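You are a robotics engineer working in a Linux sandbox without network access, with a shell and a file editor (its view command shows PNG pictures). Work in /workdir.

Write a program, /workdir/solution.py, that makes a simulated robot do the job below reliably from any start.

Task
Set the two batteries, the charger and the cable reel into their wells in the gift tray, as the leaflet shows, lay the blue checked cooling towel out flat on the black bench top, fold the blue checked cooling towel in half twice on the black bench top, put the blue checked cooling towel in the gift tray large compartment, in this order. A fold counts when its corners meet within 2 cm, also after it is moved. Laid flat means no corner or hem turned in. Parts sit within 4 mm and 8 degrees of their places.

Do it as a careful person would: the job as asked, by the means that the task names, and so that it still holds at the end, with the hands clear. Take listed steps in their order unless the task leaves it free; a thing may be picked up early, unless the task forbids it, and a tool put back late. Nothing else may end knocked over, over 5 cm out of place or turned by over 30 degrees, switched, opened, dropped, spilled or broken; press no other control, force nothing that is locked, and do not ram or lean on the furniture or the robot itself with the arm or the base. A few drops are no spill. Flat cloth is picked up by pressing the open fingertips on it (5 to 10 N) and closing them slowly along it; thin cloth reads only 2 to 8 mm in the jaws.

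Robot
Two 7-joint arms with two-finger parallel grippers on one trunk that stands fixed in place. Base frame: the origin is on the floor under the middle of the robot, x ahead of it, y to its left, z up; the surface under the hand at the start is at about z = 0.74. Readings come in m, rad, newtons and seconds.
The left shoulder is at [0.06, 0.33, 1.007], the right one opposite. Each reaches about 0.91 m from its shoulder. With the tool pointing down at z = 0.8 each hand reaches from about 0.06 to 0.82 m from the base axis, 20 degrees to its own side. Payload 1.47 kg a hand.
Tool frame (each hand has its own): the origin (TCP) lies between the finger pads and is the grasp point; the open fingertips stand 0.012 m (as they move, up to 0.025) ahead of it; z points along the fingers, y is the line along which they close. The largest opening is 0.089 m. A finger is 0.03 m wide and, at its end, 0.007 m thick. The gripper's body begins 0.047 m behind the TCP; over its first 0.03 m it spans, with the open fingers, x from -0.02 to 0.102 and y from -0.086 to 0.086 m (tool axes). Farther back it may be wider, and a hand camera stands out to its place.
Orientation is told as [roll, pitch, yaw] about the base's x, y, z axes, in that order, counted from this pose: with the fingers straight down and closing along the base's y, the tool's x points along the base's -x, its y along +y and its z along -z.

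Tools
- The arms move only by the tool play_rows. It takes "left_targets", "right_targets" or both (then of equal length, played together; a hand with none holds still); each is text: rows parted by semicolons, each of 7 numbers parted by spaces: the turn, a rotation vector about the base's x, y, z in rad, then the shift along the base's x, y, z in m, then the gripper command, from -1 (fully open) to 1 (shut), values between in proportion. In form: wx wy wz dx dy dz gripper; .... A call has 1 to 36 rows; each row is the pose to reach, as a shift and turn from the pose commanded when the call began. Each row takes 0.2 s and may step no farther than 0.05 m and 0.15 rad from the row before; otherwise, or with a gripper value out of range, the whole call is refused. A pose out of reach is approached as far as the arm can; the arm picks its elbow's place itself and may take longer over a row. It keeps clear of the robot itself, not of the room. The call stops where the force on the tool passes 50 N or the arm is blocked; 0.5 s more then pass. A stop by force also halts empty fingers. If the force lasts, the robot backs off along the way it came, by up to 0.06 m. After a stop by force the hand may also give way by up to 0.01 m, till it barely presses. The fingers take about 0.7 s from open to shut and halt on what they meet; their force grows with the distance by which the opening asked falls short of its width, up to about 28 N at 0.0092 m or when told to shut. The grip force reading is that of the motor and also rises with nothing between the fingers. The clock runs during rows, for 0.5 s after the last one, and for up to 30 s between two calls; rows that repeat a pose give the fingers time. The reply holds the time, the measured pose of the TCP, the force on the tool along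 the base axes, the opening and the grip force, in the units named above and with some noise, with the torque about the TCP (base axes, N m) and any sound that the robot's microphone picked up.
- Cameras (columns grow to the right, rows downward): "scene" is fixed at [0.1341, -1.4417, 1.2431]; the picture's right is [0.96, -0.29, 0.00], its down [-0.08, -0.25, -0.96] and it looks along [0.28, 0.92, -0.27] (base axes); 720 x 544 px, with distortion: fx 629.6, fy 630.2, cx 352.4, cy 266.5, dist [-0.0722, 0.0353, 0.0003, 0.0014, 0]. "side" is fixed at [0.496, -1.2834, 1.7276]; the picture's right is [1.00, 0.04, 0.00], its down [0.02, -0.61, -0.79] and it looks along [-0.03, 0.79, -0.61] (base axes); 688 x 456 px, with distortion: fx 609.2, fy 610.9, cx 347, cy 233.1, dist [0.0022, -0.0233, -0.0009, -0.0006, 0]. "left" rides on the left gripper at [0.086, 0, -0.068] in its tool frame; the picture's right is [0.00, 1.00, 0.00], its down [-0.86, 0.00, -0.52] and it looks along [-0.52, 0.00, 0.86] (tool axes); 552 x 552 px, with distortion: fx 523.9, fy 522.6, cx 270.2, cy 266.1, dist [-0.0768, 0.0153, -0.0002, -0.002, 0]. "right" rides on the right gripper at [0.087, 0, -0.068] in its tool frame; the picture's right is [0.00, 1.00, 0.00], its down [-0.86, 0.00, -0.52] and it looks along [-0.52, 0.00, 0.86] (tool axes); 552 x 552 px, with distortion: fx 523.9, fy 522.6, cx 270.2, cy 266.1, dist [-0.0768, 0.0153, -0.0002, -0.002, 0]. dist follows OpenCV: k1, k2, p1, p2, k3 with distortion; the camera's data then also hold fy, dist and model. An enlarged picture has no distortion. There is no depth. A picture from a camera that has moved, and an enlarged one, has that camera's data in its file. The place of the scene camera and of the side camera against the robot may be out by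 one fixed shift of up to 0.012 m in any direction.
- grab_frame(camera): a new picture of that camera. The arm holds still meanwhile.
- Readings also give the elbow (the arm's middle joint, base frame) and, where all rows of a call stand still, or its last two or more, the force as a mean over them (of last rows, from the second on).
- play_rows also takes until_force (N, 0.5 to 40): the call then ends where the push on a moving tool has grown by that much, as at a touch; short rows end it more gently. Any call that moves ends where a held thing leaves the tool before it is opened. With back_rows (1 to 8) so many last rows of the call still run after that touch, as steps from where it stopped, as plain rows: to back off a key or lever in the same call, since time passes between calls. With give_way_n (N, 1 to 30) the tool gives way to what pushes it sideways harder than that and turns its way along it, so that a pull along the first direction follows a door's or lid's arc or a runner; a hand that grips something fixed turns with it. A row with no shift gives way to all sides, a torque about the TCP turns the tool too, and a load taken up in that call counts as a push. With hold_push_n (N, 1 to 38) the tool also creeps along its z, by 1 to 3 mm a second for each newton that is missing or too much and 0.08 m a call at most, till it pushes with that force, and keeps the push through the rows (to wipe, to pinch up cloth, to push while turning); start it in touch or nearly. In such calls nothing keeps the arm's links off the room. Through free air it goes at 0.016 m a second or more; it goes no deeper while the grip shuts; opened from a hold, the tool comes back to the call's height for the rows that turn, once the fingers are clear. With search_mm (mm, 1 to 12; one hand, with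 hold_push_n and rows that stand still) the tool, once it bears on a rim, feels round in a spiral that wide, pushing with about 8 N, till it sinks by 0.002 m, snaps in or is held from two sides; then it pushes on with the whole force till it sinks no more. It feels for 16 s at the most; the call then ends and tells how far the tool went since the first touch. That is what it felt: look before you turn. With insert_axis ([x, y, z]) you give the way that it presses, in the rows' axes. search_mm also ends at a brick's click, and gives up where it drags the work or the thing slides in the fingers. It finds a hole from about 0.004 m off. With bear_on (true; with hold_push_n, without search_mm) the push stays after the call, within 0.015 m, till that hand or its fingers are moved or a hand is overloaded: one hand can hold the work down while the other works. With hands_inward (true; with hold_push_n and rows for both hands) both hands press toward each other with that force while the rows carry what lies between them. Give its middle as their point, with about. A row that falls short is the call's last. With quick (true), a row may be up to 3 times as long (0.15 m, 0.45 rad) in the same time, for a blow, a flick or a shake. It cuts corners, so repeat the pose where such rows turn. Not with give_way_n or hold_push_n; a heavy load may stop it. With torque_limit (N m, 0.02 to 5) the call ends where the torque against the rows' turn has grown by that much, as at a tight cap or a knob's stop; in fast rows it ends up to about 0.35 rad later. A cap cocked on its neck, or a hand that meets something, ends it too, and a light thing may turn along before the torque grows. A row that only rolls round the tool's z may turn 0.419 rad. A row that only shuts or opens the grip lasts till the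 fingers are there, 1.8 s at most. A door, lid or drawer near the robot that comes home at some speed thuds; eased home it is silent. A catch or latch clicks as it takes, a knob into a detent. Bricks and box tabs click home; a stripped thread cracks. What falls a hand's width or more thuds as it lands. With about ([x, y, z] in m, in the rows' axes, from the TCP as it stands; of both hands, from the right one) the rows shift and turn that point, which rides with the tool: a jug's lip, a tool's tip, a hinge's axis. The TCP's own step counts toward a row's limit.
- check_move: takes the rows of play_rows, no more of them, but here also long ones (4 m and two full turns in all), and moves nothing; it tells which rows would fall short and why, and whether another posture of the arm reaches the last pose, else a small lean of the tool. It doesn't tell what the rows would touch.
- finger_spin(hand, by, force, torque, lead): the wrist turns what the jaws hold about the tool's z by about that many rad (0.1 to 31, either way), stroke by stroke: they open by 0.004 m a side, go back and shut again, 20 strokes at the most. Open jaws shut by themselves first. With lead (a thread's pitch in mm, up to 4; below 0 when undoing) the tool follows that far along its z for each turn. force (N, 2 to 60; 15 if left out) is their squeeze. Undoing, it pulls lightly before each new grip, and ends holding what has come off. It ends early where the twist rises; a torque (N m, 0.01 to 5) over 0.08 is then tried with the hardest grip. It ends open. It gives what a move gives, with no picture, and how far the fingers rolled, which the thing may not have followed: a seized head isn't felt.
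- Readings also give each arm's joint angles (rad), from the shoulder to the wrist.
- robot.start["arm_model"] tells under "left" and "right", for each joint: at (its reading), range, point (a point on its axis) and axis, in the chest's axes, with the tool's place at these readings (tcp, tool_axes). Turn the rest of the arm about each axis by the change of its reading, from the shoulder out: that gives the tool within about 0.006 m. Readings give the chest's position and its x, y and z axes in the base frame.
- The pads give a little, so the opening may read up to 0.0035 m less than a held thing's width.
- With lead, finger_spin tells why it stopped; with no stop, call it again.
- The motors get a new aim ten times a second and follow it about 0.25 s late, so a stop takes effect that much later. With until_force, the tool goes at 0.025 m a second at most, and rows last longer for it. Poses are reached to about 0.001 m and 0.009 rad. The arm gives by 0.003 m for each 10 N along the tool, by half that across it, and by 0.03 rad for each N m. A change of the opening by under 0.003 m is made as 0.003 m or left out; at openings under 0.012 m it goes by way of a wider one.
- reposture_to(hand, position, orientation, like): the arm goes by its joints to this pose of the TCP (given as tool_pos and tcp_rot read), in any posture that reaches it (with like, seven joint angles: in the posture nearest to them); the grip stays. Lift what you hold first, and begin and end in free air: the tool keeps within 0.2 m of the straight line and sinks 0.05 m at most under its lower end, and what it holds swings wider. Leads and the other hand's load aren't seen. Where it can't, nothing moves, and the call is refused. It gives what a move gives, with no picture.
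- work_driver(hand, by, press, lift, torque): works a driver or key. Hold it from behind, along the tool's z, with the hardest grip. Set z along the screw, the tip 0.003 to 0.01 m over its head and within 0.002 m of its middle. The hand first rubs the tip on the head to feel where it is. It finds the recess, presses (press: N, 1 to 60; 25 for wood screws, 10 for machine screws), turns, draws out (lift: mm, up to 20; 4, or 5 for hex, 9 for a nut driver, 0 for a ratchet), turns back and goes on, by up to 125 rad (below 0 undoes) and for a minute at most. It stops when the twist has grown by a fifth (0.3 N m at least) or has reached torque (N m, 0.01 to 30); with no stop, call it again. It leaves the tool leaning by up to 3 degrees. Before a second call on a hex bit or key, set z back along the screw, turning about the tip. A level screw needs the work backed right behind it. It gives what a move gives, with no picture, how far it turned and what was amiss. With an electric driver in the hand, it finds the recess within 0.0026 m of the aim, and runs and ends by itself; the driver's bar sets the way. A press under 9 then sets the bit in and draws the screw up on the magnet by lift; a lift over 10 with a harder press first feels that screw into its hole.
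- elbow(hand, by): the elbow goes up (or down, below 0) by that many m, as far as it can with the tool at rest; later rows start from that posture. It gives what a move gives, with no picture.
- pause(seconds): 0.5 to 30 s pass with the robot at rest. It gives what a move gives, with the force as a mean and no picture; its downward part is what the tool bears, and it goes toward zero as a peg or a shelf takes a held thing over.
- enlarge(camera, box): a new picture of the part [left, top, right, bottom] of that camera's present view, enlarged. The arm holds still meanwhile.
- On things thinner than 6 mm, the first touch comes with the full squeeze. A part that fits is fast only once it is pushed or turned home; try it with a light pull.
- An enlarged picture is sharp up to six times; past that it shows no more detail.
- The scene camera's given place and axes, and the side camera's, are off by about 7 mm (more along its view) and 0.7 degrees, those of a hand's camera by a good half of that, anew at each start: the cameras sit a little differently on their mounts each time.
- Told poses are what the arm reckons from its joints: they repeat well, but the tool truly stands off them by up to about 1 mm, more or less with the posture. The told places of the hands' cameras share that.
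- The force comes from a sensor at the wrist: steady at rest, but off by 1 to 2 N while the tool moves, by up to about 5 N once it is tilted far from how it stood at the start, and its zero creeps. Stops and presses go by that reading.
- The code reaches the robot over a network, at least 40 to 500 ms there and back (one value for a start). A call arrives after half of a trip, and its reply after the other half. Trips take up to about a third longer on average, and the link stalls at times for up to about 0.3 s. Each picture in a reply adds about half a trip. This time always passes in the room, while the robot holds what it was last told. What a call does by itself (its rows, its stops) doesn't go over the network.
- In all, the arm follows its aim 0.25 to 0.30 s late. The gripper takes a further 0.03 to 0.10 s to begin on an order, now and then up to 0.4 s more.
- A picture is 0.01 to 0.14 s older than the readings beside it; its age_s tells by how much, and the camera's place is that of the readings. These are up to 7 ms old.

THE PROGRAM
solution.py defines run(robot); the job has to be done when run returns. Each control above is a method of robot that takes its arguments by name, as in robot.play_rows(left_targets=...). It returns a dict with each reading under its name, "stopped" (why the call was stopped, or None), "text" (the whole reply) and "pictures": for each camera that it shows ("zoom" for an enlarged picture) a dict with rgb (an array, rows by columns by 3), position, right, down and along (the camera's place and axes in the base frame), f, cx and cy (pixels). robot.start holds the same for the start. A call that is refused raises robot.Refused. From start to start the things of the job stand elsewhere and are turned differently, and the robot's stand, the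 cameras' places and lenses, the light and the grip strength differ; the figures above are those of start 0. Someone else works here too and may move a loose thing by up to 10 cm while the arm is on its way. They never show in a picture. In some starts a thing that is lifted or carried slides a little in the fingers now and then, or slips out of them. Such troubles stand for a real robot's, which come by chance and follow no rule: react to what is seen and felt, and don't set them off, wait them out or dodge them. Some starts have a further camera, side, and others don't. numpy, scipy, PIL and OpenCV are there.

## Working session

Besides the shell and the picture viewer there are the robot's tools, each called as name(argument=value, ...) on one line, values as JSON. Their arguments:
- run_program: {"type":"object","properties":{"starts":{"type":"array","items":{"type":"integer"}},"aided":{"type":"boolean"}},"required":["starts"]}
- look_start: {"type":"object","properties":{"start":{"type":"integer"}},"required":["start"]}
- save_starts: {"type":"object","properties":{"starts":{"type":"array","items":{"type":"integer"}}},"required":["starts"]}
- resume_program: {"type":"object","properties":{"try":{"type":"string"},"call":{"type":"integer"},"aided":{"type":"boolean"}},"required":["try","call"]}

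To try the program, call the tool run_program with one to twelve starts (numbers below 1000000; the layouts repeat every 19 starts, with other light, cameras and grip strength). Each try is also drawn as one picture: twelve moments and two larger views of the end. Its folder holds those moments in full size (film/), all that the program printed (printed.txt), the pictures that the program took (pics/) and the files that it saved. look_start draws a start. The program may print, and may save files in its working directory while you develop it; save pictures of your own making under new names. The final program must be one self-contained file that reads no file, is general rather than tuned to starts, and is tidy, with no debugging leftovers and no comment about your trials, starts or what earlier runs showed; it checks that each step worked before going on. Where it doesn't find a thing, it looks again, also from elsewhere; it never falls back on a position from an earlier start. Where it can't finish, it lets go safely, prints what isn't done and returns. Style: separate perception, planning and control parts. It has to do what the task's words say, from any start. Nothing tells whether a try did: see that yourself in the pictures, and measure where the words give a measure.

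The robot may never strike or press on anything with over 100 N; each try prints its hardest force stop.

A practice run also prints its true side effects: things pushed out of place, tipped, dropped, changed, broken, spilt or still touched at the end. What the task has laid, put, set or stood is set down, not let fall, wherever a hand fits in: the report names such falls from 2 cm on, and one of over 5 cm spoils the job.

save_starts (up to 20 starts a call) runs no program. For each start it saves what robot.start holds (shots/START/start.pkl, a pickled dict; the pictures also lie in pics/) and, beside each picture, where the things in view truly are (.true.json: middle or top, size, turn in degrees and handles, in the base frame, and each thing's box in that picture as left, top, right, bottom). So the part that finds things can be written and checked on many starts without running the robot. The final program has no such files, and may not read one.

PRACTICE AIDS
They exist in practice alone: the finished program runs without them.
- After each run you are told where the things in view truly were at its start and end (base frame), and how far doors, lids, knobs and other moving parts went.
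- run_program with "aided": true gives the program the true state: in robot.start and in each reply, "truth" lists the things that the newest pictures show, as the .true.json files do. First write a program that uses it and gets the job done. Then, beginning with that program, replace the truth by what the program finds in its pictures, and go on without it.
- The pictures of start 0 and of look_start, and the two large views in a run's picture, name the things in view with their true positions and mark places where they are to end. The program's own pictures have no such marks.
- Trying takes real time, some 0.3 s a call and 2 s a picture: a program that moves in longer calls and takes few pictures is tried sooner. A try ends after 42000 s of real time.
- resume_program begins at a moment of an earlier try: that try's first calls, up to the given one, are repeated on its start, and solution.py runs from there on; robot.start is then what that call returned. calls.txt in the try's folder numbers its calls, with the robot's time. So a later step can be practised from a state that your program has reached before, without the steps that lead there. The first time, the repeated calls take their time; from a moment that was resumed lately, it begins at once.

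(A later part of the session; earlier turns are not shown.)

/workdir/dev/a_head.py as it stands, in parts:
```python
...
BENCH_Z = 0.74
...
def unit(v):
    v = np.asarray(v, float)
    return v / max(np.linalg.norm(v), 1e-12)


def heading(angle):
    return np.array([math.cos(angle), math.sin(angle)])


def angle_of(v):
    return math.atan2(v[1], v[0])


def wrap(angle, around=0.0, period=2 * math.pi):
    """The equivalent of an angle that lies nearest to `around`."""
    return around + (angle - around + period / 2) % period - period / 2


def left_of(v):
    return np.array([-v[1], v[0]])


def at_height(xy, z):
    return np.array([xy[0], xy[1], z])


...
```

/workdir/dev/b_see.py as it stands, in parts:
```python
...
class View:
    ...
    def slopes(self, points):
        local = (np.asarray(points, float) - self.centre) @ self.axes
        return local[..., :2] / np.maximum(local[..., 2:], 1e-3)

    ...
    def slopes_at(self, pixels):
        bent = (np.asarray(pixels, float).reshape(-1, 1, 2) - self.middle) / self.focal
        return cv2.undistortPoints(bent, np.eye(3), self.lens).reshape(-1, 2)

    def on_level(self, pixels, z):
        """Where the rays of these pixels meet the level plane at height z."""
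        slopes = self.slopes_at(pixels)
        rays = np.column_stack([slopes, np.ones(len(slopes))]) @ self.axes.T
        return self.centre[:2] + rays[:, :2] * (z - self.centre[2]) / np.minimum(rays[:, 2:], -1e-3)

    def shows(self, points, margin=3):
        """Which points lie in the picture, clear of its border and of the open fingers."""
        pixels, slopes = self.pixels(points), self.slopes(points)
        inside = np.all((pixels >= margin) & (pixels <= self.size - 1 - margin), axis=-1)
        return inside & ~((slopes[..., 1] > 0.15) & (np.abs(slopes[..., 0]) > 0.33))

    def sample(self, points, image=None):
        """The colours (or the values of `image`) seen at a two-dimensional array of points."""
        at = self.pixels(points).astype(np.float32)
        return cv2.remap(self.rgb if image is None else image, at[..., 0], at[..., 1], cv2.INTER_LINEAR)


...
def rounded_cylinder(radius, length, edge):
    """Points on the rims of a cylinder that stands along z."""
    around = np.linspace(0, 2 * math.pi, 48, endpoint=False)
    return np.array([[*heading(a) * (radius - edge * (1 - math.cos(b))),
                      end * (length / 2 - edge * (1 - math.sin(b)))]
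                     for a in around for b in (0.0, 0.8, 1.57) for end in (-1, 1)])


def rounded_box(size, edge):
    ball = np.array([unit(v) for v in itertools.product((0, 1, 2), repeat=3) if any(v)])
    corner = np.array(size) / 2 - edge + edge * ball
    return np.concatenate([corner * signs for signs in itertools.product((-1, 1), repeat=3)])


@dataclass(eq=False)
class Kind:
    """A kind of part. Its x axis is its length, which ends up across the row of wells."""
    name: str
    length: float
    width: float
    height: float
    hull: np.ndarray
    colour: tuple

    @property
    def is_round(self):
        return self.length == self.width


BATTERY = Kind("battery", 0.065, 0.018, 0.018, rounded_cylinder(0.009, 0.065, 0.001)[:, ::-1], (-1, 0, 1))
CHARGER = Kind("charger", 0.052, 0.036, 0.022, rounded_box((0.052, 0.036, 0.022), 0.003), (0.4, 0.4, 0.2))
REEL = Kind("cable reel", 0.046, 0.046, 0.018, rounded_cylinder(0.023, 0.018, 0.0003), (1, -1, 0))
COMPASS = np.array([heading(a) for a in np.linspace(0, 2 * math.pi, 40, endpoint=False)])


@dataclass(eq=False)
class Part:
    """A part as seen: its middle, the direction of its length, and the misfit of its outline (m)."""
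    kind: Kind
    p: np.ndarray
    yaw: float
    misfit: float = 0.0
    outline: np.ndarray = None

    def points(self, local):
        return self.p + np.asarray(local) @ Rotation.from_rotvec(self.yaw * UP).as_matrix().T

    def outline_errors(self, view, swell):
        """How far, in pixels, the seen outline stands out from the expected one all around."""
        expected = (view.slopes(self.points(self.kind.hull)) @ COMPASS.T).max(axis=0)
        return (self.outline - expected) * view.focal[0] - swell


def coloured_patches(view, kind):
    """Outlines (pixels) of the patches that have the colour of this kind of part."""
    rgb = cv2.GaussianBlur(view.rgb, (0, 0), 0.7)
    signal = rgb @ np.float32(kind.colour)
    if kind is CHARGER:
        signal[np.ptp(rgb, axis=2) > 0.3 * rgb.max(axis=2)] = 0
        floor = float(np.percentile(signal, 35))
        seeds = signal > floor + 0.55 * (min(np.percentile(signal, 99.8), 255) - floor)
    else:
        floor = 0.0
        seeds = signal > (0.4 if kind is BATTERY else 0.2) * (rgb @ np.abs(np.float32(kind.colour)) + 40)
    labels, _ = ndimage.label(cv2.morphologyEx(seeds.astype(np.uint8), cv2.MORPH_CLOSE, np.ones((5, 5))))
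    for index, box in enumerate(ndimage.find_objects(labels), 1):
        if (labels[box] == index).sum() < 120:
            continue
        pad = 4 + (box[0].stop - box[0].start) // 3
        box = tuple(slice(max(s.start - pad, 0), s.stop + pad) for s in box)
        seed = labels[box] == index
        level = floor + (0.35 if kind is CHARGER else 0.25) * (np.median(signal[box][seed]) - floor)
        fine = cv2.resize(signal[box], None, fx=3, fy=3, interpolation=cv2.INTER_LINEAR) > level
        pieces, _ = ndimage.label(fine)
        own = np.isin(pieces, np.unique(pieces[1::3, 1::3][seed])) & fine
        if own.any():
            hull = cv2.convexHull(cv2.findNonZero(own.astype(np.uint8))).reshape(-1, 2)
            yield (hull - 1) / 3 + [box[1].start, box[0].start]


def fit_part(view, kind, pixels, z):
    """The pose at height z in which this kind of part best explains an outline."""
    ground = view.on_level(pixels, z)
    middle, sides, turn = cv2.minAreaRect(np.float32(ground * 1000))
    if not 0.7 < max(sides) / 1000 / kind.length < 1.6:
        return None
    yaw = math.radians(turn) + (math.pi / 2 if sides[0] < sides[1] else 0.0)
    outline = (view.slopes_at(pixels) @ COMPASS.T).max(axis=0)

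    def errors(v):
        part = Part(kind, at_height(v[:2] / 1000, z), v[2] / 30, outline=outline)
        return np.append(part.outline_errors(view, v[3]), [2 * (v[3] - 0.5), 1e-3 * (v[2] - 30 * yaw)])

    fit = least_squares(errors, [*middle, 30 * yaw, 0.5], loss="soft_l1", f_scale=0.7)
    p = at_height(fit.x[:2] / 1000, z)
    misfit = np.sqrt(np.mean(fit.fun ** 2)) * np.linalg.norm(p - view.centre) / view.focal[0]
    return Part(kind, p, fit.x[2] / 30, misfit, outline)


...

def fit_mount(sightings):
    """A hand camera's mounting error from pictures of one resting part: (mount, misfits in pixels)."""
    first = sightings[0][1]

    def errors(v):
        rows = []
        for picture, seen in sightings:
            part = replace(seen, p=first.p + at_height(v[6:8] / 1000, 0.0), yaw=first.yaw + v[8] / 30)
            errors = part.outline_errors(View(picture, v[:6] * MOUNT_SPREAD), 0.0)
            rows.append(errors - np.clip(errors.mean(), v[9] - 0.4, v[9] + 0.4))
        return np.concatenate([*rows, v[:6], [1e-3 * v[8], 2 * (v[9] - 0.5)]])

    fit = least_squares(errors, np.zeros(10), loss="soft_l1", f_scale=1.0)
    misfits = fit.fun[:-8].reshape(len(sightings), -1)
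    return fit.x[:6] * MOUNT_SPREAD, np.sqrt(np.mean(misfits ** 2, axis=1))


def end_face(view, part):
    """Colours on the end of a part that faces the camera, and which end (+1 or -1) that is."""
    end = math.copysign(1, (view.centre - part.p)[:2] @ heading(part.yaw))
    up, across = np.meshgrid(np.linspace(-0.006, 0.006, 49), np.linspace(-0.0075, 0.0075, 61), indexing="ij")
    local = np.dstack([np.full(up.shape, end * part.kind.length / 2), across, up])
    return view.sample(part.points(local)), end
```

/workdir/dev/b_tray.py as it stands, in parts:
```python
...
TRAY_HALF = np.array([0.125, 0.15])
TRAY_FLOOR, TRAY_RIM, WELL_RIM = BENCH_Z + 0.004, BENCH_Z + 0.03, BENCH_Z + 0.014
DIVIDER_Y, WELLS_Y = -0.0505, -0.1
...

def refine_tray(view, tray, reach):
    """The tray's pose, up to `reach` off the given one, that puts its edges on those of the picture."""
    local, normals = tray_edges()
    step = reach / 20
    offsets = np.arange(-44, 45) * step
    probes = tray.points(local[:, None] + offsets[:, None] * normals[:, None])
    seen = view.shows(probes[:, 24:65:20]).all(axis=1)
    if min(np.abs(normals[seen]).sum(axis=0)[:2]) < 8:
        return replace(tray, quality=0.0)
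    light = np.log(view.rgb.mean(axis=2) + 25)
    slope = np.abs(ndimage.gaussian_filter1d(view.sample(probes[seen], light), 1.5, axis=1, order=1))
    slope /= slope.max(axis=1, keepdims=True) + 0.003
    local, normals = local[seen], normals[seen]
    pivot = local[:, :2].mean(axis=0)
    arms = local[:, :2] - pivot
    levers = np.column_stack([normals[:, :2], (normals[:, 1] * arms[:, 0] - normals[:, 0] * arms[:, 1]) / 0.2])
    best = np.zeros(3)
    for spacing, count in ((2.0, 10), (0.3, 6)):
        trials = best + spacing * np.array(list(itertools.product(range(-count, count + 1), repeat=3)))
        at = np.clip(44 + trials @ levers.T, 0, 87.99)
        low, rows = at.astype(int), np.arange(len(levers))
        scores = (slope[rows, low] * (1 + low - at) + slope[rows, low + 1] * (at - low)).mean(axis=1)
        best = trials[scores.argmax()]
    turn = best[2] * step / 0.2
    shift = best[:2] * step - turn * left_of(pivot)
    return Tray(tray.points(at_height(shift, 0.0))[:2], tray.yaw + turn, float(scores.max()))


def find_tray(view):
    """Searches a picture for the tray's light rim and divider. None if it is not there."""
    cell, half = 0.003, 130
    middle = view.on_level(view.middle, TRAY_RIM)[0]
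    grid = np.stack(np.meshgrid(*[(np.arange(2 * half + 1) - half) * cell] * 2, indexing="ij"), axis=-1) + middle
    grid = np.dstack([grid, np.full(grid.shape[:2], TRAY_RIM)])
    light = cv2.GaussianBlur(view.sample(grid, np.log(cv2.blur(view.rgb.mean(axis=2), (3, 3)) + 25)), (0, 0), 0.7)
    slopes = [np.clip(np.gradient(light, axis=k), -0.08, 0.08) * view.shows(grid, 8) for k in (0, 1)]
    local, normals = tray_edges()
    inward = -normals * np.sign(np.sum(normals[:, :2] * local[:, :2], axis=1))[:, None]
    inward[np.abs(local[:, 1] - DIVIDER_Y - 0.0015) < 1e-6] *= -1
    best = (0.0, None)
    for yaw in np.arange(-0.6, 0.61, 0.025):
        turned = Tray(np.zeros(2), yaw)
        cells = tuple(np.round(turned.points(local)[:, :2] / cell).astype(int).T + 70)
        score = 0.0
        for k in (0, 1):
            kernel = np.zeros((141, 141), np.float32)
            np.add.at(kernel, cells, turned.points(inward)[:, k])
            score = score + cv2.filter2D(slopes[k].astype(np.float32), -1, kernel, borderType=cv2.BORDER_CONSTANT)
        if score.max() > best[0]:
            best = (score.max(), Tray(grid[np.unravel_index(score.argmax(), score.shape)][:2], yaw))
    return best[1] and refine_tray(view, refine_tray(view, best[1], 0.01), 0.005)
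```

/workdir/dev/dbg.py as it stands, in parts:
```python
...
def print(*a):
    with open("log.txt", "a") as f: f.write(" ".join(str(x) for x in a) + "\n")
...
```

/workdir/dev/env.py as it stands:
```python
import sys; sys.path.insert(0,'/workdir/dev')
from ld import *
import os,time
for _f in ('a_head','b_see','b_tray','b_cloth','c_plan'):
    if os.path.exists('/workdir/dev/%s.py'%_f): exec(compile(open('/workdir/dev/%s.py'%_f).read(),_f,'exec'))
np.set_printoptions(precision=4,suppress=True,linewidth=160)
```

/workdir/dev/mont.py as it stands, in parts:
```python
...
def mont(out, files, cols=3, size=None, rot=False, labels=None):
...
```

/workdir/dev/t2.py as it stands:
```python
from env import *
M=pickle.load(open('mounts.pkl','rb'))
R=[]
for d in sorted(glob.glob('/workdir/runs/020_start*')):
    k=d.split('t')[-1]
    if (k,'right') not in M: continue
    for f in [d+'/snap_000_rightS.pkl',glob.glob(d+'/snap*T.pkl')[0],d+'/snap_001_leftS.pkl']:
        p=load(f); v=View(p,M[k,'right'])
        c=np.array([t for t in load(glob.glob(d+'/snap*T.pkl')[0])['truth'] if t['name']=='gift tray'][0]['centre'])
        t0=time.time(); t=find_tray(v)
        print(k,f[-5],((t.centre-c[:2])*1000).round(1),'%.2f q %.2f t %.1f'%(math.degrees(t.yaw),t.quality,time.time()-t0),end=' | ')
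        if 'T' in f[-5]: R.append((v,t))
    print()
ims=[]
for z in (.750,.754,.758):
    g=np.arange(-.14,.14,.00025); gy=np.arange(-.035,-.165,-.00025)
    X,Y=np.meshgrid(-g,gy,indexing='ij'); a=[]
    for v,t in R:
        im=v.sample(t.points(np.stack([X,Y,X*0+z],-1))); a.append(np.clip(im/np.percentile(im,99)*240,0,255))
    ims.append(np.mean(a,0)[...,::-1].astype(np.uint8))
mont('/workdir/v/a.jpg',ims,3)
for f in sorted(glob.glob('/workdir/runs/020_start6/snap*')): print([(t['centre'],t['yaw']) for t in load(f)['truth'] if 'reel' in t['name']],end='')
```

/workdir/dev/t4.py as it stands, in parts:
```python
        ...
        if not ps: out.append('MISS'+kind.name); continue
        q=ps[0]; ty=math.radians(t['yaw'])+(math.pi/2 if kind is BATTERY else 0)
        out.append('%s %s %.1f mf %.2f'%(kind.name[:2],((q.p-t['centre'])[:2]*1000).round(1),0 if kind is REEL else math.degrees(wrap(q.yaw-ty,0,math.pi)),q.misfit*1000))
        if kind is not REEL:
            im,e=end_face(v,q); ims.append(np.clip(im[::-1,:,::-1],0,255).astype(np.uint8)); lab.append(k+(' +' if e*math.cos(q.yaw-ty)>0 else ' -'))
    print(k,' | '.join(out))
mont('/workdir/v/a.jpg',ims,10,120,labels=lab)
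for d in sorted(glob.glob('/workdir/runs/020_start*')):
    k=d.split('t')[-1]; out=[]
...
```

View /workdir/v/a.jpg

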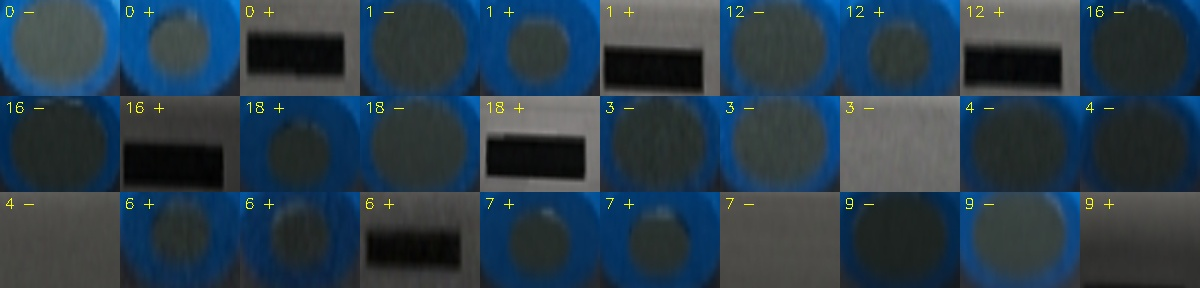

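```bash
cd /workdir/dev && python3 - <<'E'
s=open('b_see.py').read()
i=s.index("@dataclass(eq=False)\nclass Kind"); j=s.index("def coloured_patches")
s=s[:i]+'''@dataclass(eq=False)
class Kind:
    """A kind of part, with points on its surface and the mix of red, green and blue that shows it up.

    Its x axis is its length and points to its marked end: a battery's plus pole, the charger's port."""
    name: str
    length: float
    width: float
    height: float
    hull: np.ndarray
    colour: tuple


BATTERY = Kind("battery", 0.065, 0.018, 0.018, rounded_cylinder(0.009, 0.065, 0.001)[:, ::-1], (-1, 0, 1))
CHARGER = Kind("charger", 0.052, 0.036, 0.022, rounded_box((0.052, 0.036, 0.022), 0.003), (0.4, 0.4, 0.2))
REEL = Kind("cable reel", 0.046, 0.046, 0.018, rounded_cylinder(0.023, 0.018, 0.0003), (1, -1, 0))
COMPASS = np.array([heading(a) for a in np.linspace(0, 2 * math.pi, 40, endpoint=False)])

# How far a part may be from a guess: along, across, up (m), yaw and pitch (rad).
RESTING = np.array([0.05, 0.05, 1e-5, 1.0, 1e-4])
HELD = np.array([0.01, 0.002, 0.004, 0.02, 0.1])


@dataclass(eq=False)
class Part:
    """A part as seen. `outline` is its extent in the picture toward each point of the COMPASS."""
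    kind: Kind
    p: np.ndarray
    yaw: float
    pitch: float = 0.0
    outline: np.ndarray = None
    misfit: float = 0.0

    def points(self, local):
        return self.p + np.asarray(local) @ Rotation.from_euler("ZY", [self.yaw, self.pitch]).as_matrix().T

    def nudged(self, along, across, up, yaw, pitch):
        shift = at_height(along * heading(self.yaw) + across * left_of(heading(self.yaw)), up)
        return replace(self, p=self.p + shift, yaw=self.yaw + yaw, pitch=self.pitch + pitch)

    def outline_errors(self, view, swell):
        """How far, in pixels, the seen outline stands out from the expected one all around."""
        extents = view.slopes(self.points(self.kind.hull)) @ COMPASS.T
        seen, most = self.outline - swell / view.focal[0], extents.max(axis=0)
        if self.kind is CHARGER:  # a shaded side may be as dark as the bench
            least = extents[self.kind.hull[:, 2] > self.kind.height / 2 - 0.0031].max(axis=0)
            return (seen - np.clip(seen, least, most)) * view.focal[0]
        return (seen - most) * view.focal[0]


'''+s[j:]
i=s.index("def fit_part"); j=s.index("def fit_mount")
s=s[:i]+'''def fit_part(view, guess, pixels, freedom):
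    """The pose near the guess in which a part best explains an outline; its misfit is in metres."""
    guess = replace(guess, outline=(view.slopes_at(pixels) @ COMPASS.T).max(axis=0))

    def errors(v):
        return np.concatenate([guess.nudged(*v[:5] * freedom).outline_errors(view, v[5]), v[:5], [2 * v[5] - 1]])

    fit = least_squares(errors, [0, 0, 0, 0, 0, 0.5], loss="soft_l1", f_scale=0.7, x_scale="jac", max_nfev=40)
    part = guess.nudged(*fit.x[:5] * freedom)
    part.misfit = np.sqrt(np.mean(fit.fun[:-6] ** 2)) * np.linalg.norm(part.p - view.centre) / view.focal[0]
    return part


def find_parts(view, kind, floor=BENCH_Z, tolerance=0.0012):
    """The parts of a kind that rest at the height `floor` and lie wholly in view."""
    z, parts = floor + kind.height / 2, []
    for pixels in coloured_patches(view, kind):
        middle, sides, turn = cv2.minAreaRect(np.float32(view.on_level(pixels, z) * 1000))
        if 0.7 < max(sides) / 1000 / kind.length < 1.6:
            yaw = math.radians(turn) + (math.pi / 2 if sides[0] < sides[1] else 0.0)
            guesses = [Part(kind, at_height(np.array(middle) / 1000, z), yaw + extra)
                       for extra in ((0.0, math.pi / 2) if kind is CHARGER else (0.0,))]
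            parts.append(min((fit_part(view, g, pixels, RESTING) for g in guesses), key=lambda p: p.misfit))
    return [p for p in parts if p.misfit < tolerance and view.shows(p.points(kind.hull)).all()]


def find_held(view, guess):
    """The part between the fingers, or None."""
    middle = tuple(map(float, view.pixels(guess.p)))
    for pixels in coloured_patches(view, guess.kind):
        if cv2.pointPolygonTest(np.float32(pixels), middle, True) > -20:
            return fit_part(view, guess, pixels, HELD)
    return None


'''+s[j:]
i=s.index("def end_face")
s=s[:i]+'''def pointed_right_way(view, part):
    """The part with its yaw toward its marked end, as told by the end that faces the camera."""
    if part.kind is REEL:
        return part
    part = replace(part, yaw=wrap(part.yaw, angle_of(view.centre - part.p), math.pi))
    up, across = np.meshgrid(np.linspace(-0.007, 0.005, 49), np.linspace(-0.0075, 0.0075, 61), indexing="ij")
    face = view.sample(part.points(np.dstack([np.full(up.shape, part.kind.length / 2), across, up])))
    if part.kind is BATTERY:
        blue = (face[..., 2] - face[..., 0]) / (face[..., 2] + face[..., 0] + 10)
        bare = blue < 0.5 * np.percentile(blue, 92)
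        marked = np.percentile(bare[16:].sum(axis=1), 85) * 0.00025 < 0.0098
    else:
        rows = np.median(face.mean(axis=2), axis=1)
        marked = rows.min() < 0.45 * rows.max()
    return part if marked else replace(part, yaw=part.yaw + math.pi)
'''
open('b_see.py','w').write(s)
s=open('t4.py').read()
s=s.replace("q=ps[0];","q=pointed_right_way(v,ps[0]);").replace("wrap(q.yaw-ty,0,math.pi)","wrap(q.yaw-ty)")
i=s.index("        if kind is not REEL:\n"); j=s.index("    print(k,' | '")
s=s[:i]+s[j:]; s=s.replace("mont('/workdir/v/a.jpg',ims,10,120,labels=lab)\n","")
open('t4.py','w').write(s)
E
time python3 t4.py
```

```text
0 ba [-0.4  0.5] 0.0 mf 0.16 | ba [-0.3  1.8] -0.3 mf 0.17 | ch [-0.3  0.1] -0.1 mf 0.15 | ca [-0.2  0.6] 0.0 mf 0.07
1 ba [1.  0.7] 0.3 mf 0.11 | ba [1.2 0.6] 0.2 mf 0.12 | ch [ 1.4 -1.1] 0.0 mf 0.12 | ca [1.7 0.1] 0.0 mf 0.07
12 ba [0.8 0.5] -0.4 mf 0.13 | ba [0.6 0.7] -0.1 mf 0.12 | ch [0.9 0.6] -0.9 mf 0.20 | ca [1.  0.6] 0.0 mf 0.04
16 ba [1.8 1. ] 0.1 mf 0.10 | ba [1.6 0.4] -0.4 mf 0.11 | ch [1.8 0. ] 0.1 mf 0.15 | ca [1.8 0.5] 0.0 mf 0.06
18 ba [-0.8 -0.9] -0.1 mf 0.09 | ba [-0.9 -0.1] -0.7 mf 0.10 | ch [-0.1 -0.2] 0.3 mf 0.13 | ca [-1.1 -0.5] 0.0 mf 0.08
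3 ba [0.7 1. ] -0.5 mf 0.15 | ba [0.3 1.5] 0.2 mf 0.11 | ch [0.3 0.7] -0.3 mf 0.13 | ca [0.1 0.9] 0.0 mf 0.05
4 ba [-1.5 -0.7] -0.2 mf 0.16 | ba [-0.9 -0.3] 0.3 mf 0.26 | ch [-0.3 -0.1] 179.9 mf 0.12 | ca [-1. -0.] 0.0 mf 0.07
6 ba [ 0.9 -0. ] 0.2 mf 0.28 | ba [ 0.9 -0.2] 0.1 mf 0.34 | ch [ 1.8 -0.2] 0.7 mf 0.22 | MISScable reel
7 ba [0.6 0.3] 0.1 mf 0.15 | ba [1.1 0.6] -0.1 mf 0.13 | ch [ 0.7 -0.4] 179.7 mf 0.15 | ca [0.3 0.4] 0.0 mf 0.06
9 ba [-0.1 -0.7] 0.2 mf 0.19 | ba [-0.8 -0.3] -0.4 mf 0.19 | ch [-1.2 -0.2] -0.9 mf 0.36 | ca [-0.2 -0.6] 0.0 mf 0.11
0 ba0.3 ch1.5![ 0.7  -0.51] ch0.2 ca1.6![ 0.69 -0.16] | ch2.2![0.5  0.34] | ba0.3 ca0.1 |
1 ba0.2 ba0.3 ch0.1 | ch2.4![0.48 0.32] ca0.2 | ba0.3 ca0.2 |
12 ba0.2 ch0.2 | ch2.5![0.58 0.29] | ba0.2 ca0.2 |
16 ba0.3 ba0.2 ch0.1 ca1.7![ 0.69 -0.19] | | ca0.2 |
18 ba0.2 ba0.2 ch1.7![ 0.62 -0.44] ca0.1 | | ba0.2 ch2.1![0.5  0.19] ch2.6![0.48 0.2 ] ca0.2 |
3 ch0.2 | | ba0.3 ca0.3 |
4 ch2.3![ 0.72 -0.11] ch1.2![ 0.69 -0.1 ] ch0.2 ca1.7![ 0.73 -0.1 ] | ba0.3 | ba0.2 ca0.1 |
6 ch1.5![ 0.58 -0.16] ch2.3![ 0.55 -0.15] ch0.2 | ba0.3 ca0.2 | ba0.3 ca0.3 |
7 ba0.3 | ba0.2 | ba0.3 ca0.5 |
9 ch0.2 | ba0.3 ca1.8![0.7  0.07] | ba0.2 ca0.3 |
real	0m8.608s
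user	0m8.408s
sys	0m0.394s
```

```bash
cd /workdir/dev && python3 - <<'E'
s=open('b_see.py').read()
i=s.index("    up, across = np.meshgrid(np.linspace(-0.007")
s=s[:i]+'''    up, across = np.meshgrid(np.arange(-28, 21) * 0.00025, np.arange(-52, 53) * 0.00025, indexing="ij")
    face = view.sample(part.points(np.dstack([np.full(up.shape, part.kind.length / 2), across, up])))
    off_middle = np.abs(across[0])
    if part.kind is BATTERY:  # the bare metal disc is smaller at the plus pole
        face = face[16:, off_middle < 0.0076]
        blue = (face[..., 2] - face[..., 0]) / (face[..., 2] + face[..., 0] + 10)
        marked = np.percentile((blue < 0.5 * np.percentile(blue, 92)).sum(axis=1), 85) * 0.00025 < 0.0098
    else:  # the port is a dark slot
        light = face.mean(axis=2) + 2
        marked = np.min(light[:, off_middle < 0.004].mean(axis=1) / light[:, off_middle > 0.009].mean(axis=1)) < 0.6
    return part if marked else replace(part, yaw=part.yaw + math.pi)
'''
s=s.replace("tolerance=0.0012","tolerance=0.0009")
open('b_see.py','w').write(s)

s=open('b_tray.py').read()
i=s.index("TRAY_FLOOR, TRAY_RIM"); j=s.index("@dataclass")
s=s[:i]+'''TRAY_FLOOR, TRAY_RIM, WELL_RIM = BENCH_Z + 0.004, BENCH_Z + 0.03, BENCH_Z + 0.012
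DIVIDER_Y, WELLS_Y = -0.0505, -0.1
# The leaflet's order: each part, its well's place in the row, and the way its marked end points.
WELLS = ((BATTERY, -0.094, math.pi / 2), (BATTERY, -0.052, math.pi / 2),
         (CHARGER, 0.008, -math.pi / 2), (REEL, 0.08, math.pi / 2))


def tray_edges(with_wells=False):
    """Points on the tray's sharp edges, in its own frame, and the level normals there, toward the wall."""
    (x, y), lines = TRAY_HALF, []
    for side in (-1, 1):
        lines += [((side * x, -side * 0.135), (side * x, side * 0.135), TRAY_RIM),
                  ((side * 0.11, side * y), (-side * 0.11, side * y), TRAY_RIM),
                  ((side * 0.11, DIVIDER_Y + side * 0.0015), (-side * 0.11, DIVIDER_Y + side * 0.0015), TRAY_RIM)]
    for (kind, at, _), side, end, gap in itertools.product(WELLS * with_wells, (-1, 1), (-1, 1), (0.002, 0.004)):
        x, y = side * (kind.width / 2 + gap), end * (kind.length / 2 + gap)
        lines += [((at + x, WELLS_Y + end * 0.014), (at + x, WELLS_Y + y - end * 0.003), WELL_RIM),
                  ((at + side * 0.002, WELLS_Y + y), (at + x - side * 0.003, WELLS_Y + y), WELL_RIM)]
    points, normals = [], []
    for a, b, z in lines:
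        a, b = np.array(a), np.array(b)
        for xy in np.linspace(a, b, max(2, round(np.linalg.norm(b - a) / 0.004))):
            points.append(at_height(xy, z))
            normals.append(at_height(left_of(unit(b - a)), 0.0))
    return np.array(points), np.array(normals)


'''+s[j:]
s=s.replace("def refine_tray(view, tray, reach):","def refine_tray(view, tray, reach, with_wells=False):").replace("    local, normals = tray_edges()\n    step","    local, normals = tray_edges(with_wells)\n    step")
i=s.index("    inward = -normals"); j=s.index("    best = (0.0, None)")
s=s[:i]+s[j:]
s=s.replace("turned.points(inward)","turned.points(normals)")
s=s.replace("    best = (0.0, None)","    best = (0.02 * len(local), None)")
s=s.replace("    return best[1] and","    find_tray.score = best[0] / len(local)\n    return best[1] and")
open('b_tray.py','w').write(s)
s=open('t2.py').read()
s=s[:s.index("ims=[]\nfor z")].replace("t=find_tray(v)","t=find_tray(v); print('%.3f'%find_tray.score,end=' ')\n        if not t: continue")
open('t2.py','w').write(s)
E
python3 t4.py | head -10 | grep -o 'ch [^|]*' | tr '\n' ' '; python3 t2.py
```

```text
ch [-0.3  0.1] -0.1 mf 0.15  ch [ 1.4 -1.1] 0.0 mf 0.12  ch [0.9 0.6] -0.9 mf 0.20  ch [1.8 0. ] 0.1 mf 0.15  ch [-0.1 -0.2] 0.3 mf 0.13  ch [0.3 0.7] -0.3 mf 0.13  ch [-0.3 -0.1] -0.1 mf 0.12  ch [ 1.8 -0.2] 0.7 mf 0.22  ch [ 0.7 -0.4] -0.3 mf 0.15  ch [-1.2 -0.2] -0.9 mf 0.36  0.070 0 S [ 0.4 -0.2] 0.06 q 0.63 t 0.7 | 0.065 0 T [-0.7  0.3] 0.11 q 0.52 t 0.7 | 0.020 
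0.077 1 S [ 2.2 -0. ] 0.17 q 0.83 t 0.7 | 0.069 1 T [ 2.1 -0. ] 0.21 q 0.75 t 0.7 | 0.020 
0.077 12 S [ 0.5 -0.2] -0.13 q 0.81 t 0.7 | 0.066 12 T [0.3 0. ] 0.00 q 0.58 t 0.6 | 0.020 
0.069 16 S [2.  0.3] 0.00 q 0.77 t 0.6 | 0.068 16 T [2.1 0.3] -0.02 q 0.82 t 0.7 | 0.020 
0.058 18 S [-2.4 -1.7] -0.53 q 0.77 t 0.6 | 0.066 18 T [-1.4 -1. ] -0.49 q 0.69 t 0.6 | 0.021 18 S [-109.9  760.5] -1.15 q 0.45 t 0.7 | 
0.053 3 S [0.1 0.4] 0.00 q 0.77 t 0.6 | 0.062 3 T [0.3 0.5] 0.00 q 0.65 t 0.6 | 0.020 
0.071 4 S [-1.3 -1.2] 0.20 q 0.85 t 0.7 | 0.060 4 T [-0.9 -1.1] 0.17 q 0.62 t 0.6 | 0.020 
0.049 6 S [-3.  -0.4] 0.34 q 0.60 t 0.6 | 0.060 6 T [-2.  -2.8] 0.37 q 0.47 t 0.7 | 0.020 
0.070 7 S [1.  0.9] 0.04 q 0.71 t 0.6 | 0.070 7 T [-0.1  0.1] 0.09 q 0.51 t 0.6 | 0.023 7 S [-105.6  560.7] 0.20 q 0.31 t 0.7 | 
0.049 9 S [-0.1 -1.4] 0.17 q 0.66 t 0.6 | 0.062 9 T [-0.9 -1.2] 0.06 q 0.48 t 0.7 | 0.020 
```

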